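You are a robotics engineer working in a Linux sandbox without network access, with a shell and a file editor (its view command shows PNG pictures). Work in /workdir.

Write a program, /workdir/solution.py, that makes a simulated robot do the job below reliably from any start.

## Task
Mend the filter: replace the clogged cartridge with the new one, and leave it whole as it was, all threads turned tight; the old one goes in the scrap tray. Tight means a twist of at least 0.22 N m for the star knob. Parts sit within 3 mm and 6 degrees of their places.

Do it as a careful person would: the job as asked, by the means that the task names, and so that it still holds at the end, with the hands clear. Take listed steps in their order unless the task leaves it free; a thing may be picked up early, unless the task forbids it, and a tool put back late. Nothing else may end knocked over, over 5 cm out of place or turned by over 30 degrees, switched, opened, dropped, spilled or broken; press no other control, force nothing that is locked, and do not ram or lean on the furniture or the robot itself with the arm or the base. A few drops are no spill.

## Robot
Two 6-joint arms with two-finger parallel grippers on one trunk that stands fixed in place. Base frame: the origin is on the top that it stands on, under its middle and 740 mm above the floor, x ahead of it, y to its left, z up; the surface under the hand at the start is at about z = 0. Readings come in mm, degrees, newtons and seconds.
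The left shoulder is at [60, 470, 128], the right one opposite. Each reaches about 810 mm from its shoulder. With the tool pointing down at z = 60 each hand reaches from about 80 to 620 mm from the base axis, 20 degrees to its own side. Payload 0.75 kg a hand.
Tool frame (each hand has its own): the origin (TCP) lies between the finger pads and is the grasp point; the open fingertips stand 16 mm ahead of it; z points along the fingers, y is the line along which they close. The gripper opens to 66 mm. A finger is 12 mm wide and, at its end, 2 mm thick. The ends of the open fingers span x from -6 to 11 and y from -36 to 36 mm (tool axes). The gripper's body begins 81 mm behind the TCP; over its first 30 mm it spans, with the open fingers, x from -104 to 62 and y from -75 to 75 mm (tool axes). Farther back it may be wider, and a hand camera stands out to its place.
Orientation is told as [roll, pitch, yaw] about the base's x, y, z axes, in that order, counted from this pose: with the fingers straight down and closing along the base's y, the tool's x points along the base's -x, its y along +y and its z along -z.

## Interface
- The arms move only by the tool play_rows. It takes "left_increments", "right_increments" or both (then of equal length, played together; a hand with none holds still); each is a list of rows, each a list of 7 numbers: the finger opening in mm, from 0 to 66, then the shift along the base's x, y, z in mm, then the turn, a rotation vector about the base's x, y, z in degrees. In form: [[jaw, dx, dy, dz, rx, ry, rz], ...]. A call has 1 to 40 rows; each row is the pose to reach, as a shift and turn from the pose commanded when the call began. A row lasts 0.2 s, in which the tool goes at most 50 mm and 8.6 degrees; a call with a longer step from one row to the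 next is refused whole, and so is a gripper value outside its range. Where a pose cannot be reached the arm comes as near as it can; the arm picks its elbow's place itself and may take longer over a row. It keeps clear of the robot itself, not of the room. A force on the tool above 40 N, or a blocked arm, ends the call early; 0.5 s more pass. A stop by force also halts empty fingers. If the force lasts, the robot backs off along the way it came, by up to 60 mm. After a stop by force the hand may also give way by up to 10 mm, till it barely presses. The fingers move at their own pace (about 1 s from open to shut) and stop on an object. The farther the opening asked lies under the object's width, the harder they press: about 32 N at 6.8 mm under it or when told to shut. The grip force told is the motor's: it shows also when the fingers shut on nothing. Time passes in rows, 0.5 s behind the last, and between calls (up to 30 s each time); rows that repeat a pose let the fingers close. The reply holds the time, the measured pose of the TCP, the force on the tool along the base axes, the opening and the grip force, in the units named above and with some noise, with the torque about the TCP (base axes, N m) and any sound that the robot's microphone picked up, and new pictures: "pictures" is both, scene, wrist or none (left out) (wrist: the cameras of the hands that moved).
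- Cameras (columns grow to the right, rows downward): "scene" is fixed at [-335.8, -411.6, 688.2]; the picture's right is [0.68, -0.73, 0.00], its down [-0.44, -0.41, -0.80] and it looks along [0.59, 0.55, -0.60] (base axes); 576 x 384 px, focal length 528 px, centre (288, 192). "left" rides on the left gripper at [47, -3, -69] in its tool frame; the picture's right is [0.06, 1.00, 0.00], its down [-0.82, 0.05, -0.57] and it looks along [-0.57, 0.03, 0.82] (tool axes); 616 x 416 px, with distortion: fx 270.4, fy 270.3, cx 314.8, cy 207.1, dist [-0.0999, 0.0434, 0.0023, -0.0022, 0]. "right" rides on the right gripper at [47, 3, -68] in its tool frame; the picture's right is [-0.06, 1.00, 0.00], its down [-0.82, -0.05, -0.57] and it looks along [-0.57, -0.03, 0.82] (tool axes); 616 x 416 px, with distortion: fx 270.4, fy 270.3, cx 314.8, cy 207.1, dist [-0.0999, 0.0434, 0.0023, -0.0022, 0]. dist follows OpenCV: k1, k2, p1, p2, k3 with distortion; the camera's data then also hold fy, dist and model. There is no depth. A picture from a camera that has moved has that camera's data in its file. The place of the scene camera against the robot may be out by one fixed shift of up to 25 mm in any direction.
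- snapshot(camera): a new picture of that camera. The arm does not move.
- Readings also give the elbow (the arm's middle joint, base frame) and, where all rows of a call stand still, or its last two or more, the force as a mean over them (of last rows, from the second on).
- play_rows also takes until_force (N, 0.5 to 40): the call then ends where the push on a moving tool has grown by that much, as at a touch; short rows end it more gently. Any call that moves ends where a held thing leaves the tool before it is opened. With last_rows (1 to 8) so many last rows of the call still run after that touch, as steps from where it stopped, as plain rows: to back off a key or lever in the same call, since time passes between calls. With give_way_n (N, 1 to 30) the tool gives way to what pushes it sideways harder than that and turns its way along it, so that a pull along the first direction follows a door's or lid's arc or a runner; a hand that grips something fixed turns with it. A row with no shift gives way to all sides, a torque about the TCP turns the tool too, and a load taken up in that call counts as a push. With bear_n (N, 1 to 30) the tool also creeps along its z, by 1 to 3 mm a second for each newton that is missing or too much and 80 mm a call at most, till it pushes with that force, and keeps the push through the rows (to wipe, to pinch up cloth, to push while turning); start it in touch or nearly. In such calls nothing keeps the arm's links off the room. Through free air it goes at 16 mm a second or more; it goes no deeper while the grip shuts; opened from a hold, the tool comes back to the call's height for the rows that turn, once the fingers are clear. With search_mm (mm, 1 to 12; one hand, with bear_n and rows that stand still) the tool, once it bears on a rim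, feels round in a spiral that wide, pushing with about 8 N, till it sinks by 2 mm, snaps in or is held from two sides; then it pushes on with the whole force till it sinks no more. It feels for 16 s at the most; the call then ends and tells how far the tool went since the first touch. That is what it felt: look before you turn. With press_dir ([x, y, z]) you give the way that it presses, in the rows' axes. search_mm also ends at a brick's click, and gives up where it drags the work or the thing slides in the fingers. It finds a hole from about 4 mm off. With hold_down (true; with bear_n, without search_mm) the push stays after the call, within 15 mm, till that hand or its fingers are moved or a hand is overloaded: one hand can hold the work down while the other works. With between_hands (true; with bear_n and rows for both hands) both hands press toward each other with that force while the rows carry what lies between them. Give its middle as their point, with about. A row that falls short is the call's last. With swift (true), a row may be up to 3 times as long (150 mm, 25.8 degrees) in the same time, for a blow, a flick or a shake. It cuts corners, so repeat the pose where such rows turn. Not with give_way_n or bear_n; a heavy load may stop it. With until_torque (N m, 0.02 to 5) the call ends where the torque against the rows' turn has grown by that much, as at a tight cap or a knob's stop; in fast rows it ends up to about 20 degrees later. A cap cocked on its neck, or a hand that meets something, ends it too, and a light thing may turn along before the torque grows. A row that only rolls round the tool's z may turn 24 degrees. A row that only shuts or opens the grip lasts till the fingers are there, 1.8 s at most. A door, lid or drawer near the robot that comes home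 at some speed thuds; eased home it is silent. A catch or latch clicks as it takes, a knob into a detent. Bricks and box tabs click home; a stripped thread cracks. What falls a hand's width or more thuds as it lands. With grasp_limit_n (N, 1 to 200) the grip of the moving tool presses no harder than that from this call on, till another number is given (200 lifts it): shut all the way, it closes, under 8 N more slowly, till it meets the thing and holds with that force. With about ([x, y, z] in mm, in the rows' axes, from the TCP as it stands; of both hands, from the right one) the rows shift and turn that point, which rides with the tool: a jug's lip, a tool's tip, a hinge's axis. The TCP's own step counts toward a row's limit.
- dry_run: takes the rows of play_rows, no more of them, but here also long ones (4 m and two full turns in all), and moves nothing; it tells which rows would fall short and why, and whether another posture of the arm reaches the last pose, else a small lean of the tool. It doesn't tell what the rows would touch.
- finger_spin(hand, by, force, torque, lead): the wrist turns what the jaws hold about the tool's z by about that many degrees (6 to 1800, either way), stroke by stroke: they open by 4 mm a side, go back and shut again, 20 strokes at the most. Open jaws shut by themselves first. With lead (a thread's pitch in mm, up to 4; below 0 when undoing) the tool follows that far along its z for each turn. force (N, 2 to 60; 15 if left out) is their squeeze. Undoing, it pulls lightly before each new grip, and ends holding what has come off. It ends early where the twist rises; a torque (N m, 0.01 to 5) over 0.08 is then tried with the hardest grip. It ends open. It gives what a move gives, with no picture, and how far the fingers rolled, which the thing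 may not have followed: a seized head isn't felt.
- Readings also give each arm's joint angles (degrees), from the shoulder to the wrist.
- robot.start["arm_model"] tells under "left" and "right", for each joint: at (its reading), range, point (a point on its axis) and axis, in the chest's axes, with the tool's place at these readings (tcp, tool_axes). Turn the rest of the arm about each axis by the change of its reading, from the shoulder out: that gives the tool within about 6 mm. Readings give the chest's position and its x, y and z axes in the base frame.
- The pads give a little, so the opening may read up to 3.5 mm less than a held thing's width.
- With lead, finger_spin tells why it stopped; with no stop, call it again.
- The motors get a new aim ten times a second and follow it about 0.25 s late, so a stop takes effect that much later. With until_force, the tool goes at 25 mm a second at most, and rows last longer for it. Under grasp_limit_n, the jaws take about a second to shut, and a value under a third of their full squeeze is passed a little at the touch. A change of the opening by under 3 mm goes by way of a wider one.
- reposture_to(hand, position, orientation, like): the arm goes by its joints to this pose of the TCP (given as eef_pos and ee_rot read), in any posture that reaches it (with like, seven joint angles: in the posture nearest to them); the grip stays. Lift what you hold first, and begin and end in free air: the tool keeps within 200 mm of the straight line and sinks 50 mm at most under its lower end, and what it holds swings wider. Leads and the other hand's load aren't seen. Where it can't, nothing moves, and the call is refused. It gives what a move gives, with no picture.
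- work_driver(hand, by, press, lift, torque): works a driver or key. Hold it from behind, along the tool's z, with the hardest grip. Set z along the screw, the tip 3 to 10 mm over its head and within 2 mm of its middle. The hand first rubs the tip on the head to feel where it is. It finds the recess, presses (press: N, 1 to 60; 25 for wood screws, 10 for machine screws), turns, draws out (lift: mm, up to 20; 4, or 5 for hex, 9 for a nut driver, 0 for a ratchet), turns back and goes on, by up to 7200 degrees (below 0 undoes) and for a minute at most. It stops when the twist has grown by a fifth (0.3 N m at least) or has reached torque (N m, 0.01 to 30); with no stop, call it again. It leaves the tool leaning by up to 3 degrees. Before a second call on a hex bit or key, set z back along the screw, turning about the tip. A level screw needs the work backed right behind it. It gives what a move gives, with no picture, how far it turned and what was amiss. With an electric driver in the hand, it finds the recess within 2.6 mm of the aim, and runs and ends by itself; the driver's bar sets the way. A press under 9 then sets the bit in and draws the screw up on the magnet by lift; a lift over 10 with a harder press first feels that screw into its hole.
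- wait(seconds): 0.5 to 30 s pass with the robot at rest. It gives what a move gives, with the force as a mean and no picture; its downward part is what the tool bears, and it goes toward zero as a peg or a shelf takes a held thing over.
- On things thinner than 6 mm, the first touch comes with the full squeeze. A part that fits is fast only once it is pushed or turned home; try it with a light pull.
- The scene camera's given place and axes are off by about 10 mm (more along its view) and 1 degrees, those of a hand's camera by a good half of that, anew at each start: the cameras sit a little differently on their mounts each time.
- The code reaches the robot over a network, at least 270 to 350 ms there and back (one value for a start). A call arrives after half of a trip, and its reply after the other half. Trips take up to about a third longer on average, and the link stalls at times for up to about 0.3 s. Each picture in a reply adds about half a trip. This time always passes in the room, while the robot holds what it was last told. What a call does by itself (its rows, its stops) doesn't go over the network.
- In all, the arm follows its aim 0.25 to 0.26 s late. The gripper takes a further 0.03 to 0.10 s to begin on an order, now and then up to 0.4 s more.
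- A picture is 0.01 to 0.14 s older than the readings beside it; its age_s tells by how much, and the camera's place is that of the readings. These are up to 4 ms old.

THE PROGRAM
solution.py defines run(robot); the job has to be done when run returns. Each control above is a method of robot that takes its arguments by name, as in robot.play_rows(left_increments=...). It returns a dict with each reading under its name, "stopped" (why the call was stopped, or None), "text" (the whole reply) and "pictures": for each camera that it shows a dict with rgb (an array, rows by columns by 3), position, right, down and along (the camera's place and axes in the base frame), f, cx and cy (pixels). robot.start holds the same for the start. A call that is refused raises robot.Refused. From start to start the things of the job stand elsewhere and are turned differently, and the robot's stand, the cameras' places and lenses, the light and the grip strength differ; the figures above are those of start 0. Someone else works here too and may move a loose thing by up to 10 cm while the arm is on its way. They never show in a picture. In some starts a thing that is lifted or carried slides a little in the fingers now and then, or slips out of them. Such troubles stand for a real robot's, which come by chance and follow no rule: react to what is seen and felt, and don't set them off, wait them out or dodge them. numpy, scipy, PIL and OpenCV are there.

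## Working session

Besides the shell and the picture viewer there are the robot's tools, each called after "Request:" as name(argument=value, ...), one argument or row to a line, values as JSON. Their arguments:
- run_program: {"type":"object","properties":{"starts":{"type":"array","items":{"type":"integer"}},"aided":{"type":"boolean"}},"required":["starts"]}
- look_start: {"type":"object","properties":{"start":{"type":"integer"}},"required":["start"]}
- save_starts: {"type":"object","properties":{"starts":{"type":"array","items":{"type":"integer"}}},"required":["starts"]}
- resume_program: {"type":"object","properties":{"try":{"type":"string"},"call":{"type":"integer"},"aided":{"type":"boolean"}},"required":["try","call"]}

Start 0 reads:
clock: 0.0
left_eef_pos: [275.5, 85.3, 295.2]
left_ee_rot: [0.9, 0.4, -0.3]
left_contact_force: [-0.2, 0.5, 0.3]
left_wrist_torque: [-0.01, 0.01, 0.01]
left_gripper_width: 66.0
left_gripper_force: 0.0
left_joint angles: [60.7, 21.5, 0.0, 47.2, 0.0, 112.4, 60.4]
left_elbow: [141.1, 326.0, 385.1]
right_eef_pos: [296.1, -193.3, 296.5]
right_ee_rot: [-0.7, 0.4, 0.2]
right_contact_force: [0.1, 0.8, -0.3]
right_wrist_torque: [0.0, 0.0, 0.01]
right_gripper_width: 66.0
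right_gripper_force: 0.1
right_joint angles: [49.6, 3.0, 0.0, 73.1, -0.1, 104.6, 49.3]
right_elbow: [109.1, -412.9, 424.0]
chest position: [0.0, -0.0, 128.1]
chest axes: [[1.0, 0.0, 0.0], [0.0, 1.0, 0.0], [0.0, 0.0, 1.0]]
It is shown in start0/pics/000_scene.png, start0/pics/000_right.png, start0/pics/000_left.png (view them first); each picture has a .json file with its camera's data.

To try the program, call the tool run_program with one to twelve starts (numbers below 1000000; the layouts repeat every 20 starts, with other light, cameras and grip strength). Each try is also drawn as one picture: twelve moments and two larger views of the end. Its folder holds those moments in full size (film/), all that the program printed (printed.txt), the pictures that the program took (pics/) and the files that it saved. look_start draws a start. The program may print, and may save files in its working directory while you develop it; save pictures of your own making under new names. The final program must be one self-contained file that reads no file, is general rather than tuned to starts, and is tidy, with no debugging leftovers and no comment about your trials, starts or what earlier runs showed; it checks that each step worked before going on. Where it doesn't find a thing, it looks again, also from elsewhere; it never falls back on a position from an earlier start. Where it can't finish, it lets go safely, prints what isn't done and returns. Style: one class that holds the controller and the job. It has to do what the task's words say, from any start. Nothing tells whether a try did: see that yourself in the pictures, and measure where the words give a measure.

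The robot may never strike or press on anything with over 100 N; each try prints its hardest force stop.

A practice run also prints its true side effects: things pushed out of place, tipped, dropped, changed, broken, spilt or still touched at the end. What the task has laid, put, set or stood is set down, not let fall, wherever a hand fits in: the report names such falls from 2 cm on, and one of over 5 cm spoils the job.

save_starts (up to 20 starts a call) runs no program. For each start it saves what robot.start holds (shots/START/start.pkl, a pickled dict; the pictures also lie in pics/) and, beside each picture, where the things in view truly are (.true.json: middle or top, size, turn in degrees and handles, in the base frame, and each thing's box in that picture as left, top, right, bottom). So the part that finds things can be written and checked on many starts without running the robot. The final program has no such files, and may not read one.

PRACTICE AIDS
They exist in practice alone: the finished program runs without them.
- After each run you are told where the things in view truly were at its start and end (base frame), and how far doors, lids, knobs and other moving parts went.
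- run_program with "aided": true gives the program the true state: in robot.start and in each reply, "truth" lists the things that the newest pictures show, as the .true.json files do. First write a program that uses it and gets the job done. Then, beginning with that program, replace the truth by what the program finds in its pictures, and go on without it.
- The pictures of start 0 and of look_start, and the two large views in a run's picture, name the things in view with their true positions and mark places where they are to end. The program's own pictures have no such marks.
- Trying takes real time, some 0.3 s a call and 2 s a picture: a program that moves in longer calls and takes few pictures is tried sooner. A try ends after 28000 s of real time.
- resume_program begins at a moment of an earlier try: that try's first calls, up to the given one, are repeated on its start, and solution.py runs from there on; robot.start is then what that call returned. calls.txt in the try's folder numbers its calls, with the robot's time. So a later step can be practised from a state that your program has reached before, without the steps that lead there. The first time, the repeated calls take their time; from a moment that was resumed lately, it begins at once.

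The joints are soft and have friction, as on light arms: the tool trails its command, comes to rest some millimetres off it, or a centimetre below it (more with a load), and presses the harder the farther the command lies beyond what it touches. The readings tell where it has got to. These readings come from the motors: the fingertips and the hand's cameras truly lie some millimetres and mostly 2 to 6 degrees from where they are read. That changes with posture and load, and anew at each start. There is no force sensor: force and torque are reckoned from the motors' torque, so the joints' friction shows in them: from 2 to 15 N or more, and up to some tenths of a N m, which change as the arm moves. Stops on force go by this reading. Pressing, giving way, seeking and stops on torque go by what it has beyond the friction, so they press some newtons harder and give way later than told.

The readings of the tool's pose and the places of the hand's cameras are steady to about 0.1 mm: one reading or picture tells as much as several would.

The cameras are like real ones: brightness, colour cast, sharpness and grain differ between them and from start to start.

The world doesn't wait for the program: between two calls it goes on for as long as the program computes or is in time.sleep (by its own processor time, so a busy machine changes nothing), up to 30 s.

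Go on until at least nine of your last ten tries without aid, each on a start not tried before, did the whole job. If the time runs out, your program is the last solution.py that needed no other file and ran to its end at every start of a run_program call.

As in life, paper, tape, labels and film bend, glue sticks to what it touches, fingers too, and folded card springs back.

```bash
cd /workdir && ls -laR . | head -50 && cat start0/pics/*.json; nproc; free -g; python3 -c "import cv2, scipy, numpy; print(cv2.__version__, scipy.__version__, numpy.__version__)"; pip list 2>/dev/null
```

```text
.:
total 16
drwxr-xr-x  4 agent agent 4096 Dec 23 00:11 .
drwxr-xr-x 22 root  root  4096 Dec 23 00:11 ..
drwxr-xr-x  2 agent agent 4096 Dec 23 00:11 pics
drwxr-xr-x  3 agent agent 4096 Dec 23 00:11 start0

./pics:
total 8
drwxr-xr-x 2 agent agent 4096 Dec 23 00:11 .
drwxr-xr-x 4 agent agent 4096 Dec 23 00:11 ..

./start0:
total 12
drwxr-xr-x 3 agent agent 4096 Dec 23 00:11 .
drwxr-xr-x 4 agent agent 4096 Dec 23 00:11 ..
drwxr-xr-x 2 agent agent 4096 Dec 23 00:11 pics

./start0/pics:
total 1060
drwxr-xr-x 2 agent agent   4096 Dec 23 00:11 .
drwxr-xr-x 3 agent agent   4096 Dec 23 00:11 ..
-rw-r--r-- 1 agent agent    271 Jan  1  1970 000_left.json
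-rw-r--r-- 1 agent agent 357004 Jan  1  1970 000_left.png
-rw-r--r-- 1 agent agent    275 Jan  1  1970 000_right.json
-rw-r--r-- 1 agent agent 325703 Jan  1  1970 000_right.png
-rw-r--r-- 1 agent agent    195 Jan  1  1970 000_scene.json
-rw-r--r-- 1 agent agent 373155 Jan  1  1970 000_scene.png
{"position": [229.7, 82.8, 364.9], "right": [-0.0548, 0.9984, 0.0155], "down": [0.8219, 0.0363, 0.5685], "along": [0.567, 0.044, -0.8225], "f": 270.4, "cx": 314.8, "cy": 207.1, "fy": 270.3, "dist": [-0.0999, 0.0434, 0.0023, -0.0022, 0], "model": "radial", "age_s": 0.051}{"position": [248.5, -189.8, 364.9], "right": [0.0566, 0.9983, -0.0119], "down": [0.8217, -0.0399, 0.5686], "along": [0.5672, -0.042, -0.8225], "f": 270.4, "cx": 314.8, "cy": 207.1, "fy": 270.3, "dist": [-0.0999, 0.0434, 0.0023, -0.0022, 0], "model": "radial", "age_s": 0.04}{"position": [-335.8, -411.6, 688.2], "right": [0.6825, -0.7309, 0.0], "down": [-0.4371, -0.4081, -0.8015], "along": [0.5858, 0.547, -0.598], "f": 527.5, "cx": 288.0, "cy": 192.0, "age_s": 0.026}2
               total        used        free      shared  buff/cache   available
Mem:               3           0           3           0           0           3
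Swap:              0           0           0
4.12.0 1.16.1 2.3.5
```

View /workdir/start0/pics/000_scene.png

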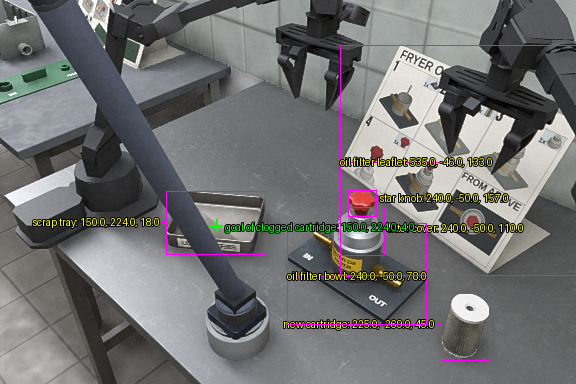

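View /workdir/start0/pics/000_right.png

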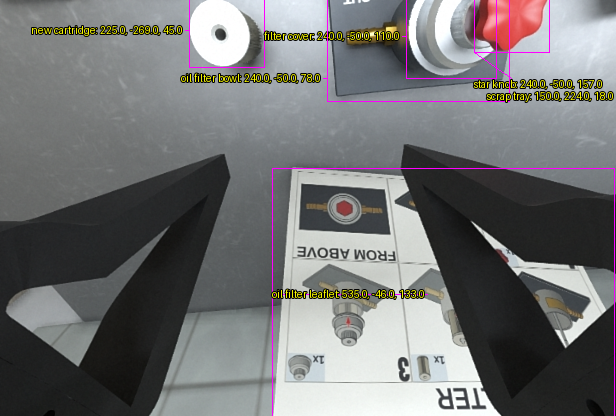

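View /workdir/start0/pics/000_left.png

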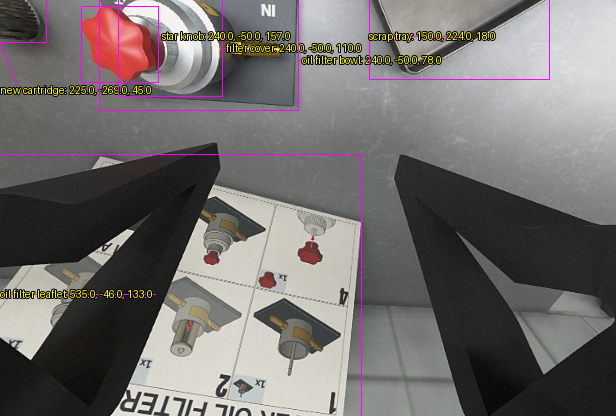

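Request:
save_starts(
  starts=[0,1,2,3,4,5,6,7,8,9,10,11,12,13,14,15,16,17,18,19],
)

```text
shots/0: start.pkl, pics/000_scene.true.json, pics/000_right.true.json, pics/000_left.true.json
shots/1: start.pkl, pics/000_scene.true.json, pics/000_right.true.json, pics/000_left.true.json
shots/2: start.pkl, pics/000_scene.true.json, pics/000_right.true.json, pics/000_left.true.json
shots/3: start.pkl, pics/000_scene.true.json, pics/000_right.true.json, pics/000_left.true.json
shots/4: start.pkl, pics/000_scene.true.json, pics/000_right.true.json, pics/000_left.true.json
shots/5: start.pkl, pics/000_scene.true.json, pics/000_right.true.json, pics/000_left.true.json
shots/6: start.pkl, pics/000_scene.true.json, pics/000_right.true.json, pics/000_left.true.json
shots/7: start.pkl, pics/000_scene.true.json, pics/000_right.true.json, pics/000_left.true.json
shots/8: start.pkl, pics/000_scene.true.json, pics/000_right.true.json, pics/000_left.true.json
shots/9: start.pkl, pics/000_scene.true.json, pics/000_right.true.json, pics/000_left.true.json
shots/10: start.pkl, pics/000_scene.true.json, pics/000_right.true.json, pics/000_left.true.json
shots/11: start.pkl, pics/000_scene.true.json, pics/000_right.true.json, pics/000_left.true.json
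shots/12: start.pkl, pics/000_scene.true.json, pics/000_right.true.json, pics/000_left.true.json
shots/13: start.pkl, pics/000_scene.true.json, pics/000_right.true.json, pics/000_left.true.json
shots/14: start.pkl, pics/000_scene.true.json, pics/000_right.true.json, pics/000_left.true.json
shots/15: start.pkl, pics/000_scene.true.json, pics/000_right.true.json, pics/000_left.true.json
shots/16: start.pkl, pics/000_scene.true.json, pics/000_right.true.json, pics/000_left.true.json
shots/17: start.pkl, pics/000_scene.true.json, pics/000_right.true.json, pics/000_left.true.json
shots/18: start.pkl, pics/000_scene.true.json, pics/000_right.true.json, pics/000_left.true.json
shots/19: start.pkl, pics/000_scene.true.json, pics/000_right.true.json, pics/000_left.true.json
```

```bash
cd /workdir && ls -R shots/0; cat shots/0/pics/000_scene.true.json; echo; python3 -c "
import pickle,pprint
d=pickle.load(open('shots/0/start.pkl','rb'))
for k,v in d.items():
    if k=='pictures':
        for c,p in v.items(): print(c,{a:(b if a!='rgb' else b.shape) for a,b in p.items()})
    else: print(k, v)
"
```

```text
shots/0:
pics
start.pkl

shots/0/pics:
000_left.json
000_left.png
000_left.true.json
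000_right.json
000_right.png
000_right.true.json
000_scene.json
000_scene.png
000_scene.true.json
{"time_s": 0.0, "things": [{"name": "new cartridge", "centre": [225.0, -269.0, 45.0], "size": [54.0, 54.0, 90.0], "yaw": -105.0, "tilt": 0, "foot_top_z": [0.0, 90.0], "box": [441, 293, 489, 360]}, {"name": "filter cover", "centre": [240.0, -50.0, 110.0], "size": [88.0, 88.0, 65.0], "yaw": -90.0, "tilt": 0, "foot_top_z": [77.0, 142.0], "box": [333, 207, 384, 255]}, {"name": "star knob", "centre": [240.0, -50.0, 157.0], "size": [38.0, 44.0, 30.0], "yaw": -90.0, "tilt": 0, "foot_top_z": [142.0, 172.0], "box": [348, 190, 376, 216]}, {"name": "filter scrap", "top": [150.0, 224.0, 4.0], "size": [164.0, 134.0], "yaw": -55.0}, {"name": "oil filter bowl", "centre": [240.0, -50.0, 78.0], "size": [220.0, 130.0, 156.0], "yaw": -90.0, "tilt": 0, "foot_top_z": [0.0, 156.0], "box": [287, 223, 426, 324]}, {"name": "scrap tray", "centre": [150.0, 224.0, 18.0], "size": [170.0, 140.0, 35.0], "yaw": -55.0, "tilt": 0, "foot_top_z": [0.0, 35.0], "box": [166, 191, 265, 254]}, {"name": "oil filter leaflet", "centre": [535.0, -46.0, 133.0], "size": [420.0, 193.0, 265.0], "yaw": -102.0, "tilt": 0, "foot_top_z": [0.0, 265.0], "box": [340, 45, 576, 275]}]}
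stopped None
text clock: 0.0
left_eef_pos: [275.5, 85.3, 295.2]
left_ee_rot: [0.9, 0.4, -0.3]
left_contact_force: [-0.2, 0.5, 0.3]
left_wrist_torque: [-0.01, 0.01, 0.01]
left_gripper_width: 66.0
left_gripper_force: 0.0
left_joint angles: [60.7, 21.5, 0.0, 47.2, 0.0, 112.4, 60.4]
left_elbow: [141.1, 326.0, 385.1]
right_eef_pos: [296.1, -193.3, 296.5]
right_ee_rot: [-0.7, 0.4, 0.2]
right_contact_force: [0.1, 0.8, -0.3]
right_wrist_torque: [0.0, 0.0, 0.01]
right_gripper_width: 66.0
right_gripper_force: 0.1
right_joint angles: [49.6, 3.0, 0.0, 73.1, -0.1, 104.6, 49.3]
right_elbow: [109.1, -412.9, 424.0]
chest position: [0.0, -0.0, 128.1]
chest axes: [[1.0, 0.0, 0.0], [0.0, 1.0, 0.0], [0.0, 0.0, 1.0]]
clock 0.0
left_eef_pos [275.5, 85.3, 295.2]
left_ee_rot [0.9, 0.4, -0.3]
left_contact_force [-0.2, 0.5, 0.3]
left_wrist_torque [-0.01, 0.01, 0.01]
left_gripper_width 66.0
left_gripper_force 0.0
left_joint angles [60.7, 21.5, 0.0, 47.2, 0.0, 112.4, 60.4]
left_elbow [141.1, 326.0, 385.1]
right_eef_pos [296.1, -193.3, 296.5]
right_ee_rot [-0.7, 0.4, 0.2]
right_contact_force [0.1, 0.8, -0.3]
right_wrist_torque [0.0, 0.0, 0.01]
right_gripper_width 66.0
right_gripper_force 0.1
right_joint angles [49.6, 3.0, 0.0, 73.1, -0.1, 104.6, 49.3]
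right_elbow [109.1, -412.9, 424.0]
chest position [0.0, -0.0, 128.1]
chest axes [[1.0, 0.0, 0.0], [0.0, 1.0, 0.0], [0.0, 0.0, 1.0]]
scene {'position': array([-335.8, -411.6,  688.2]), 'right': array([ 0.6825, -0.7309,  0.    ]), 'down': array([-0.4371, -0.4081, -0.8015]), 'along': array([ 0.5858,  0.547 , -0.598 ]), 'f': 527.5, 'cx': 288.0, 'cy': 192.0, 'age_s': 0.026, 'rgb': (384, 576, 3)}
right {'position': array([ 248.5, -189.8,  364.9]), 'right': array([ 0.0566,  0.9983, -0.0119]), 'down': array([ 0.8217, -0.0399,  0.5686]), 'along': array([ 0.5672, -0.042 , -0.8225]), 'f': 270.4, 'cx': 314.8, 'cy': 207.1, 'fy': 270.3, 'dist': array([-0.0999,  0.0434,  0.0023, -0.0022,  0.    ]), 'model': 'radial', 'age_s': 0.04, 'rgb': (416, 616, 3)}
left {'position': array([229.7,  82.8, 364.9]), 'right': array([-0.0548,  0.9984,  0.0155]), 'down': array([0.8219, 0.0363, 0.5685]), 'along': array([ 0.567 ,  0.044 , -0.8225]), 'f': 270.4, 'cx': 314.8, 'cy': 207.1, 'fy': 270.3, 'dist': array([-0.0999,  0.0434,  0.0023, -0.0022,  0.    ]), 'model': 'radial', 'age_s': 0.051, 'rgb': (416, 616, 3)}
arm_model {'left': {'at': [60.73, 21.45, 0.0, 47.16, -0.02, 112.38, 60.4], 'range': [[-175.0, 175.0], [-104.0, 70.0], [0.0, 0.0], [2.0, 178.0], [-175.0, 175.0], [-105.0, 126.0], [-175.0, 175.0]], 'point': [[60.0, 470.0, -48.0], [60.0, 470.0, 0.0], [60.0, 470.0, 0.0], [140.7, 325.9, 257.5], [231.8, 163.5, 330.4], [277.3, 82.2, 366.8], [276.5, 83.8, 262.1]], 'axis': [[0.0, 0.0, -1.0], [0.8723, 0.4889, 0.0], [0.0, 0.0, 0.0], [0.8723, 0.4889, 0.0], [-0.4553, 0.8123, -0.3646], [0.8723, 0.489, 0.0003], [0.0083, -0.0153, 0.9998]], 'slides': [False, False, False, False, False, False, False], 'tcp': [275.7, 85.3, 167.1], 'tool_axes': [[-1.0, 0.0048, 0.0076], [0.0049, 0.9999, 0.0153], [-0.0075, 0.0153, -0.9999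]]}, 'right': {'at': [49.57, 3.02, 0.0, 73.13, -0.09, 104.65, 49.31], 'range': [[-175.0, 175.0], [-104.0, 70.0], [0.0, 0.0], [2.0, 178.0], [-175.0, 175.0], [-105.0, 126.0], [-175.0, 175.0]], 'point': [[60.0, -470.0, -48.0], [60.0, -470.0, 0.0], [60.0, -470.0, 0.0], [108.8, -412.7, 296.5], [234.7, -264.9, 344.3], [297.7, -191.0, 368.3], [296.9, -192.2, 263.5]], 'axis': [[0.0, 0.0, 1.0], [-0.7612, 0.6485, 0.0], [0.0, 0.0, 0.0], [-0.7612, 0.6485, 0.0], [0.6296, 0.7391, 0.2393], [-0.761, 0.6488, -0.0015], [-0.008, -0.0116, -0.9999]], 'slides': [False, False, False, False, False, False, False], 'tcp': [296.2, -193.3, 168.6], 'tool_axes': [[-1.0, -0.0033, 0.0072], [-0.0034, 0.9999, -0.0116], [-0.0072, -0.0116, -0.9999]]}}
```

```bash
cd /workdir && python3 -c "
import pickle,json
for s in range(20):
    d=pickle.load(open(f'shots/{s}/start.pkl','rb'))
    th={}
    for c in ['scene','left','right']:
        for t in json.load(open(f'shots/{s}/pics/000_{c}.true.json'))['things']:
            th.setdefault(t['name'],t)
    print('==',s,'L',d['left_eef_pos'],d['left_ee_rot'],'R',d['right_eef_pos'],d['right_ee_rot'],'cam',d['pictures']['scene']['position'],d['pictures']['scene']['f'],d['pictures']['left']['f'], d['chest position'], d['arm_model']['left']['point'][0])
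    for n,t in sorted(th.items()):
        print('   ',n,t.get('centre',t.get('top')),t['size'],t['yaw'],t.get('foot_top_z'))
"
python3 -c "
from PIL import Image
import pickle
for k in range(2):
  im=Image.new('RGB',(576*3,384*4))
  for i in range(10):
    d=pickle.load(open(f'/workdir/shots/{i+10*k}/start.pkl','rb'))
    im.paste(Image.fromarray(d['pictures']['scene']['rgb']),(576*(i%3),384*(i//3)))
  im.save(f'/tmp/m{k}.png')
"
```

```text
== 0 L [275.5, 85.3, 295.2] [0.9, 0.4, -0.3] R [296.1, -193.3, 296.5] [-0.7, 0.4, 0.2] cam [-335.8 -411.6  688.2] 527.5 270.4 [0.0, -0.0, 128.1] [60.0, 470.0, -48.0]
    filter cover [240.0, -50.0, 110.0] [88.0, 88.0, 65.0] -90.0 [77.0, 142.0]
    filter scrap [150.0, 224.0, 4.0] [164.0, 134.0] -55.0 None
    new cartridge [225.0, -269.0, 45.0] [54.0, 54.0, 90.0] -105.0 [0.0, 90.0]
    oil filter bowl [240.0, -50.0, 78.0] [220.0, 130.0, 156.0] -90.0 [0.0, 156.0]
    oil filter leaflet [535.0, -46.0, 133.0] [420.0, 193.0, 265.0] -102.0 [0.0, 265.0]
    scrap tray [150.0, 224.0, 18.0] [170.0, 140.0, 35.0] -55.0 [0.0, 35.0]
    star knob [240.0, -50.0, 157.0] [38.0, 44.0, 30.0] -90.0 [142.0, 172.0]
== 1 L [283.5, 56.6, 295.0] [0.8, 0.4, -0.2] R [280.1, -216.4, 319.4] [-0.5, 0.5, 0.3] cam [-300.3 -542.1  683. ] 523.9 270.4 [0.1, 0.1, 128.0] [60.0, 470.0, -48.0]
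    filter cover [240.0, -50.0, 110.0] [88.0, 88.0, 65.0] -90.0 [77.0, 142.0]
    filter scrap [162.0, 208.0, 4.0] [164.0, 134.0] -54.0 None
    new cartridge [153.0, -256.0, 45.0] [54.0, 54.0, 90.0] 37.0 [0.0, 90.0]
    oil filter bowl [240.0, -50.0, 78.0] [220.0, 130.0, 156.0] -90.0 [0.0, 156.0]
    oil filter leaflet [503.0, -165.0, 133.0] [420.0, 193.0, 265.0] -92.0 [0.0, 265.0]
    scrap tray [162.0, 208.0, 18.0] [170.0, 140.0, 35.0] -54.0 [0.0, 35.0]
    star knob [240.0, -50.0, 157.0] [38.0, 44.0, 30.0] -90.0 [142.0, 172.0]
== 2 L [284.3, 51.5, 295.0] [0.8, 0.4, -0.3] R [288.2, -203.6, 322.9] [-0.6, 0.6, 0.3] cam [-170.5 -482.5  720.4] 527.5 270.4 [0.1, -0.1, 128.0] [60.0, 470.0, -48.0]
    filter cover [240.0, -50.0, 110.0] [88.0, 88.0, 65.0] -90.0 [77.0, 142.0]
    filter scrap [256.0, 180.0, 4.0] [164.0, 134.0] -85.0 None
    new cartridge [105.0, -147.0, 45.0] [54.0, 54.0, 90.0] -138.0 [0.0, 90.0]
    oil filter bowl [240.0, -50.0, 78.0] [220.0, 130.0, 156.0] -90.0 [0.0, 156.0]
    oil filter leaflet [540.0, 45.0, 133.0] [420.0, 193.0, 265.0] -87.0 [0.0, 265.0]
    scrap tray [256.0, 180.0, 18.0] [170.0, 140.0, 35.0] -85.0 [0.0, 35.0]
    star knob [240.0, -50.0, 157.0] [38.0, 44.0, 30.0] -90.0 [142.0, 172.0]
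== 3 L [274.0, 89.6, 295.4] [0.8, 0.5, -0.3] R [270.5, -100.2, 317.1] [-0.7, 0.3, 0.2] cam [-286.8 -543.7  532.4] 509.8 270.4 [-0.0, 0.1, 128.1] [60.0, 470.0, -48.0]
    filter cover [190.0, 0.0, 110.0] [88.0, 88.0, 65.0] -90.0 [77.0, 142.0]
    filter scrap [289.0, 230.0, 4.0] [164.0, 134.0] -88.0 None
    new cartridge [213.0, -242.0, 45.0] [54.0, 54.0, 90.0] -124.0 [0.0, 90.0]
    oil filter bowl [190.0, 0.0, 78.0] [220.0, 130.0, 156.0] -90.0 [0.0, 156.0]
    oil filter leaflet [514.0, -86.0, 133.0] [420.0, 193.0, 265.0] -92.0 [0.0, 265.0]
    scrap tray [289.0, 230.0, 18.0] [170.0, 140.0, 35.0] -88.0 [0.0, 35.0]
    star knob [190.0, 0.0, 157.0] [38.0, 44.0, 30.0] -90.0 [142.0, 172.0]
== 4 L [305.5, 286.6, 323.9] [0.5, 0.6, 0.0] R [300.9, -470.1, 325.3] [-0.1, 0.6, 0.0] cam [ 620.2 -694.2 1149.9] 527.5 270.4 [0.2, 0.0, 128.0] [60.0, 470.0, -48.0]
    filter cover [160.0, 50.0, 110.0] [88.0, 88.0, 65.0] 90.0 [77.0, 142.0]
    filter scrap [55.0, -192.0, 4.0] [164.0, 134.0] 117.0 None
    new cartridge [169.0, 330.0, 45.0] [54.0, 54.0, 90.0] -138.0 [0.0, 90.0]
    oil filter bowl [160.0, 50.0, 78.0] [220.0, 130.0, 156.0] 90.0 [0.0, 156.0]
    star knob [160.0, 50.0, 157.0] [38.0, 44.0, 30.0] 90.0 [142.0, 172.0]
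== 5 L [396.9, 470.9, 291.4] [0.1, 0.8, -0.1] R [278.9, -217.9, 296.3] [-0.6, 0.4, 0.2] cam [-147.7 -532.5  725. ] 479.6 270.4 [-0.2, 0.2, 128.1] [60.0, 470.0, -48.0]
    filter cover [140.0, -50.0, 110.0] [88.0, 88.0, 65.0] -90.0 [77.0, 142.0]
    filter scrap [156.0, 243.0, 4.0] [164.0, 134.0] -119.0 None
    new cartridge [234.0, -226.0, 45.0] [54.0, 54.0, 90.0] -57.0 [0.0, 90.0]
    oil filter bowl [140.0, -50.0, 78.0] [220.0, 130.0, 156.0] -90.0 [0.0, 156.0]
    oil filter leaflet [401.0, -54.0, 133.0] [420.0, 193.0, 265.0] -89.0 [0.0, 265.0]
    scrap tray [156.0, 243.0, 18.0] [170.0, 140.0, 35.0] -119.0 [0.0, 35.0]
    star knob [140.0, -50.0, 157.0] [38.0, 44.0, 30.0] -90.0 [142.0, 172.0]
== 6 L [271.0, 99.2, 295.5] [0.8, 0.4, -0.3] R [293.2, -197.3, 296.1] [-0.6, 0.6, 0.2] cam [-256.6  638.9  667.7] 505.9 270.4 [0.1, -0.2, 128.0] [60.0, 470.0, -48.0]
    filter cover [240.0, -50.0, 110.0] [88.0, 88.0, 65.0] -90.0 [77.0, 142.0]
    filter scrap [263.0, 239.0, 4.0] [164.0, 134.0] -58.0 None
    new cartridge [131.0, -239.0, 45.0] [54.0, 54.0, 90.0] 119.0 [0.0, 90.0]
    oil filter bowl [240.0, -50.0, 78.0] [220.0, 130.0, 156.0] -90.0 [0.0, 156.0]
    oil filter leaflet [453.0, -126.0, 133.0] [420.0, 193.0, 265.0] -88.0 [0.0, 265.0]
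    scrap tray [263.0, 239.0, 18.0] [170.0, 140.0, 35.0] -58.0 [0.0, 35.0]
    star knob [240.0, -50.0, 157.0] [38.0, 44.0, 30.0] -90.0 [142.0, 172.0]
== 7 L [396.7, 471.0, 289.8] [-0.1, 0.8, 0.0] R [292.7, -197.5, 296.8] [-0.5, 0.4, 0.4] cam [-719.5  479.7 1057.7] 527.5 270.4 [-0.1, 0.0, 127.9] [60.0, 470.0, -48.0]
    filter cover [140.0, -50.0, 110.0] [88.0, 88.0, 65.0] -90.0 [77.0, 142.0]
    filter scrap [80.0, 237.0, 4.0] [164.0, 134.0] -84.0 None
    new cartridge [112.0, -260.0, 45.0] [54.0, 54.0, 90.0] 172.0 [0.0, 90.0]
    oil filter bowl [140.0, -50.0, 78.0] [220.0, 130.0, 156.0] -90.0 [0.0, 156.0]
    oil filter leaflet [377.0, 8.0, 133.0] [420.0, 193.0, 265.0] -72.0 [0.0, 265.0]
    star knob [140.0, -50.0, 157.0] [38.0, 44.0, 30.0] -90.0 [142.0, 172.0]
== 8 L [260.8, 124.3, 296.5] [0.7, 0.3, -0.3] R [259.8, -125.2, 317.5] [-0.7, 0.6, 0.3] cam [-347.  -488.5  604.9] 505.7 270.4 [0.2, 0.3, 128.0] [60.0, 470.0, -48.0]
    filter cover [190.0, 0.0, 110.0] [88.0, 88.0, 65.0] -90.0 [77.0, 142.0]
    filter scrap [304.0, 263.0, 4.0] [164.0, 134.0] -97.0 None
    new cartridge [164.0, -265.0, 45.0] [54.0, 54.0, 90.0] 50.0 [0.0, 90.0]
    oil filter bowl [190.0, 0.0, 78.0] [220.0, 130.0, 156.0] -90.0 [0.0, 156.0]
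    oil filter leaflet [427.0, -94.0, 133.0] [420.0, 193.0, 265.0] -105.0 [0.0, 265.0]
    scrap tray [304.0, 263.0, 18.0] [170.0, 140.0, 35.0] -97.0 [0.0, 35.0]
    star knob [190.0, 0.0, 157.0] [38.0, 44.0, 30.0] -90.0 [142.0, 172.0]
== 9 L [284.6, 46.8, 294.4] [0.7, 0.4, -0.2] R [304.6, -178.8, 296.4] [-0.7, 0.4, -0.1] cam [-380.9  486.6  689.1] 471.6 270.4 [-0.0, 0.1, 127.9] [60.0, 470.0, -48.0]
    filter cover [140.0, -50.0, 110.0] [88.0, 88.0, 65.0] -90.0 [77.0, 142.0]
    filter scrap [223.0, 219.0, 4.0] [164.0, 134.0] -55.0 None
    new cartridge [164.0, -233.0, 45.0] [54.0, 54.0, 90.0] 30.0 [0.0, 90.0]
    oil filter bowl [140.0, -50.0, 78.0] [220.0, 130.0, 156.0] -90.0 [0.0, 156.0]
    oil filter leaflet [408.0, -130.0, 133.0] [420.0, 193.0, 265.0] -88.0 [0.0, 265.0]
    scrap tray [223.0, 219.0, 18.0] [170.0, 140.0, 35.0] -55.0 [0.0, 35.0]
    star knob [140.0, -50.0, 157.0] [38.0, 44.0, 30.0] -90.0 [142.0, 172.0]
== 10 L [278.1, 76.7, 294.8] [0.9, 0.5, -0.3] R [291.5, -199.5, 296.3] [-0.6, 0.5, 0.3] cam [-225.4 -336.5  911.3] 487.2 270.4 [-0.1, -0.2, 127.9] [60.0, 470.0, -48.0]
    filter cover [240.0, -50.0, 110.0] [88.0, 88.0, 65.0] -90.0 [77.0, 142.0]
    filter scrap [236.0, 202.0, 4.0] [164.0, 134.0] -125.0 None
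    new cartridge [40.0, -190.0, 45.0] [54.0, 54.0, 90.0] -106.0 [0.0, 90.0]
    oil filter bowl [240.0, -50.0, 78.0] [220.0, 130.0, 156.0] -90.0 [0.0, 156.0]
    oil filter leaflet [523.0, -164.0, 133.0] [420.0, 193.0, 265.0] -103.0 [0.0, 265.0]
    scrap tray [236.0, 202.0, 18.0] [170.0, 140.0, 35.0] -125.0 [0.0, 35.0]
    star knob [240.0, -50.0, 157.0] [38.0, 44.0, 30.0] -90.0 [142.0, 172.0]
== 11 L [257.1, 131.1, 296.2] [0.7, 0.5, -0.2] R [266.7, -110.7, 322.2] [-0.8, 0.4, 0.3] cam [-232.3  428.8  825.5] 513.6 270.4 [0.0, 0.1, 128.1] [60.0, 470.0, -48.0]
    filter cover [190.0, 0.0, 110.0] [88.0, 88.0, 65.0] -90.0 [77.0, 142.0]
    filter scrap [275.0, 281.0, 4.0] [164.0, 134.0] -120.0 None
    new cartridge [266.0, -264.0, 45.0] [54.0, 54.0, 90.0] -136.0 [0.0, 90.0]
    oil filter bowl [190.0, 0.0, 78.0] [220.0, 130.0, 156.0] -90.0 [0.0, 156.0]
    oil filter leaflet [472.0, -90.0, 133.0] [420.0, 193.0, 265.0] -83.0 [0.0, 265.0]
    scrap tray [275.0, 281.0, 18.0] [170.0, 140.0, 35.0] -120.0 [0.0, 35.0]
    star knob [190.0, 0.0, 157.0] [38.0, 44.0, 30.0] -90.0 [142.0, 172.0]
== 12 L [306.4, 176.1, 296.0] [0.7, 0.6, -0.1] R [284.4, -52.9, 294.7] [-0.9, 0.4, 0.2] cam [ 409.5 -938.7  869. ] 527.5 270.4 [0.3, 0.1, 127.9] [60.0, 470.0, -48.0]
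    filter cover [160.0, 50.0, 110.0] [88.0, 88.0, 65.0] 90.0 [77.0, 142.0]
    filter scrap [129.0, -209.0, 4.0] [164.0, 134.0] 100.0 None
    new cartridge [215.0, 212.0, 45.0] [54.0, 54.0, 90.0] -91.0 [0.0, 90.0]
    oil filter bowl [160.0, 50.0, 78.0] [220.0, 130.0, 156.0] 90.0 [0.0, 156.0]
    scrap tray [129.0, -209.0, 18.0] [170.0, 140.0, 35.0] 100.0 [0.0, 35.0]
    star knob [160.0, 50.0, 157.0] [38.0, 44.0, 30.0] 90.0 [142.0, 172.0]
== 13 L [279.8, 70.0, 295.1] [0.8, 0.4, -0.3] R [296.7, -191.3, 295.9] [-0.6, 0.6, 0.3] cam [-315.6 -477.7  612.2] 527.5 270.4 [0.2, -0.1, 128.0] [60.0, 470.0, -48.0]
    filter cover [140.0, -50.0, 110.0] [88.0, 88.0, 65.0] -90.0 [77.0, 142.0]
    filter scrap [232.0, 199.0, 4.0] [164.0, 134.0] -115.0 None
    new cartridge [253.0, -222.0, 45.0] [54.0, 54.0, 90.0] -155.0 [0.0, 90.0]
    oil filter bowl [140.0, -50.0, 78.0] [220.0, 130.0, 156.0] -90.0 [0.0, 156.0]
    oil filter leaflet [461.0, -61.0, 133.0] [420.0, 193.0, 265.0] -93.0 [0.0, 265.0]
    scrap tray [232.0, 199.0, 18.0] [170.0, 140.0, 35.0] -115.0 [0.0, 35.0]
    star knob [140.0, -50.0, 157.0] [38.0, 44.0, 30.0] -90.0 [142.0, 172.0]
== 14 L [351.2, 459.2, 297.0] [-0.1, 0.7, 0.0] R [300.7, -469.3, 325.3] [0.1, 0.6, -0.1] cam [ 633.4 -548.5  807.7] 480.6 270.4 [-0.0, -0.1, 128.0] [60.0, 470.0, -48.0]
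    filter cover [160.0, 100.0, 110.0] [88.0, 88.0, 65.0] 90.0 [77.0, 142.0]
    filter scrap [66.0, -181.0, 4.0] [164.0, 134.0] 76.0 None
    new cartridge [263.0, 308.0, 45.0] [54.0, 54.0, 90.0] 31.0 [0.0, 90.0]
    star knob [160.0, 100.0, 157.0] [38.0, 44.0, 30.0] 90.0 [142.0, 172.0]
== 15 L [268.5, 107.0, 315.8] [0.8, 0.5, -0.2] R [264.0, -116.6, 295.6] [-0.8, 0.5, 0.2] cam [-314.1 -568.5 1111.3] 527.5 270.4 [-0.2, -0.1, 127.9] [60.0, 470.0, -48.0]
    filter cover [190.0, 0.0, 110.0] [88.0, 88.0, 65.0] -90.0 [77.0, 142.0]
    filter scrap [305.0, 249.0, 4.0] [164.0, 134.0] -91.0 None
    new cartridge [177.0, -277.0, 45.0] [54.0, 54.0, 90.0] 39.0 [0.0, 90.0]
    oil filter bowl [190.0, 0.0, 78.0] [220.0, 130.0, 156.0] -90.0 [0.0, 156.0]
    oil filter leaflet [465.0, -84.0, 133.0] [420.0, 193.0, 265.0] -83.0 [0.0, 265.0]
    scrap tray [305.0, 249.0, 18.0] [170.0, 140.0, 35.0] -91.0 [0.0, 35.0]
    star knob [190.0, 0.0, 157.0] [38.0, 44.0, 30.0] -90.0 [142.0, 172.0]
== 16 L [272.6, 94.9, 295.6] [0.8, 0.5, -0.2] R [267.4, -108.9, 295.6] [-0.7, 0.5, 0.3] cam [-343.5  394.9  785.5] 483.5 270.4 [0.0, -0.0, 128.0] [60.0, 470.0, -48.0]
    filter cover [190.0, 0.0, 110.0] [88.0, 88.0, 65.0] -90.0 [77.0, 142.0]
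    filter scrap [162.0, 277.0, 4.0] [164.0, 134.0] -53.0 None
    new cartridge [157.0, -242.0, 45.0] [54.0, 54.0, 90.0] -70.0 [0.0, 90.0]
    oil filter bowl [190.0, 0.0, 78.0] [220.0, 130.0, 156.0] -90.0 [0.0, 156.0]
    oil filter leaflet [467.0, -40.0, 133.0] [420.0, 193.0, 265.0] -80.0 [0.0, 265.0]
    scrap tray [162.0, 277.0, 18.0] [170.0, 140.0, 35.0] -53.0 [0.0, 35.0]
    star knob [190.0, 0.0, 157.0] [38.0, 44.0, 30.0] -90.0 [142.0, 172.0]
== 17 L [269.4, 103.4, 295.3] [0.8, 0.5, -0.3] R [273.4, -92.4, 295.5] [-0.8, 0.4, 0.3] cam [-258.4 -480.5  700.6] 477.3 270.4 [0.0, 0.1, 128.1] [60.0, 470.0, -48.0]
    filter cover [190.0, 0.0, 110.0] [88.0, 88.0, 65.0] -90.0 [77.0, 142.0]
    filter scrap [261.0, 259.0, 4.0] [164.0, 134.0] -87.0 None
    new cartridge [104.0, -237.0, 45.0] [54.0, 54.0, 90.0] 164.0 [0.0, 90.0]
    oil filter bowl [190.0, 0.0, 78.0] [220.0, 130.0, 156.0] -90.0 [0.0, 156.0]
    oil filter leaflet [473.0, -7.0, 133.0] [420.0, 193.0, 265.0] -89.0 [0.0, 265.0]
    scrap tray [261.0, 259.0, 18.0] [170.0, 140.0, 35.0] -87.0 [0.0, 35.0]
    star knob [190.0, 0.0, 157.0] [38.0, 44.0, 30.0] -90.0 [142.0, 172.0]
== 18 L [313.7, 163.5, 295.4] [0.8, 0.5, -0.2] R [274.1, -90.5, 295.9] [-0.7, 0.4, 0.3] cam [-352.4 -337.6  656.5] 514.0 270.4 [0.1, 0.0, 127.9] [60.0, 470.0, -48.0]
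    filter cover [190.0, 0.0, 110.0] [88.0, 88.0, 65.0] -90.0 [77.0, 142.0]
    filter scrap [198.0, 252.0, 4.0] [164.0, 134.0] -102.0 None
    new cartridge [159.0, -213.0, 45.0] [54.0, 54.0, 90.0] 78.0 [0.0, 90.0]
    oil filter bowl [190.0, 0.0, 78.0] [220.0, 130.0, 156.0] -90.0 [0.0, 156.0]
    oil filter leaflet [472.0, -32.0, 133.0] [420.0, 193.0, 265.0] -107.0 [0.0, 265.0]
    scrap tray [198.0, 252.0, 18.0] [170.0, 140.0, 35.0] -102.0 [0.0, 35.0]
    star knob [190.0, 0.0, 157.0] [38.0, 44.0, 30.0] -90.0 [142.0, 172.0]
== 19 L [262.6, 120.2, 318.7] [0.7, 0.4, -0.2] R [261.2, -123.1, 295.9] [-0.7, 0.5, 0.4] cam [-363.2 -455.5  647.6] 505.6 270.4 [-0.1, -0.0, 128.1] [60.0, 470.0, -48.0]
    filter cover [190.0, 0.0, 110.0] [88.0, 88.0, 65.0] -90.0 [77.0, 142.0]
    filter scrap [240.0, 273.0, 4.0] [164.0, 134.0] -91.0 None
    new cartridge [132.0, -247.0, 45.0] [54.0, 54.0, 90.0] -131.0 [0.0, 90.0]
    oil filter bowl [190.0, 0.0, 78.0] [220.0, 130.0, 156.0] -90.0 [0.0, 156.0]
    oil filter leaflet [440.0, -128.0, 133.0] [420.0, 193.0, 265.0] -98.0 [0.0, 265.0]
    scrap tray [240.0, 273.0, 18.0] [170.0, 140.0, 35.0] -91.0 [0.0, 35.0]
    star knob [190.0, 0.0, 157.0] [38.0, 44.0, 30.0] -90.0 [142.0, 172.0]
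```

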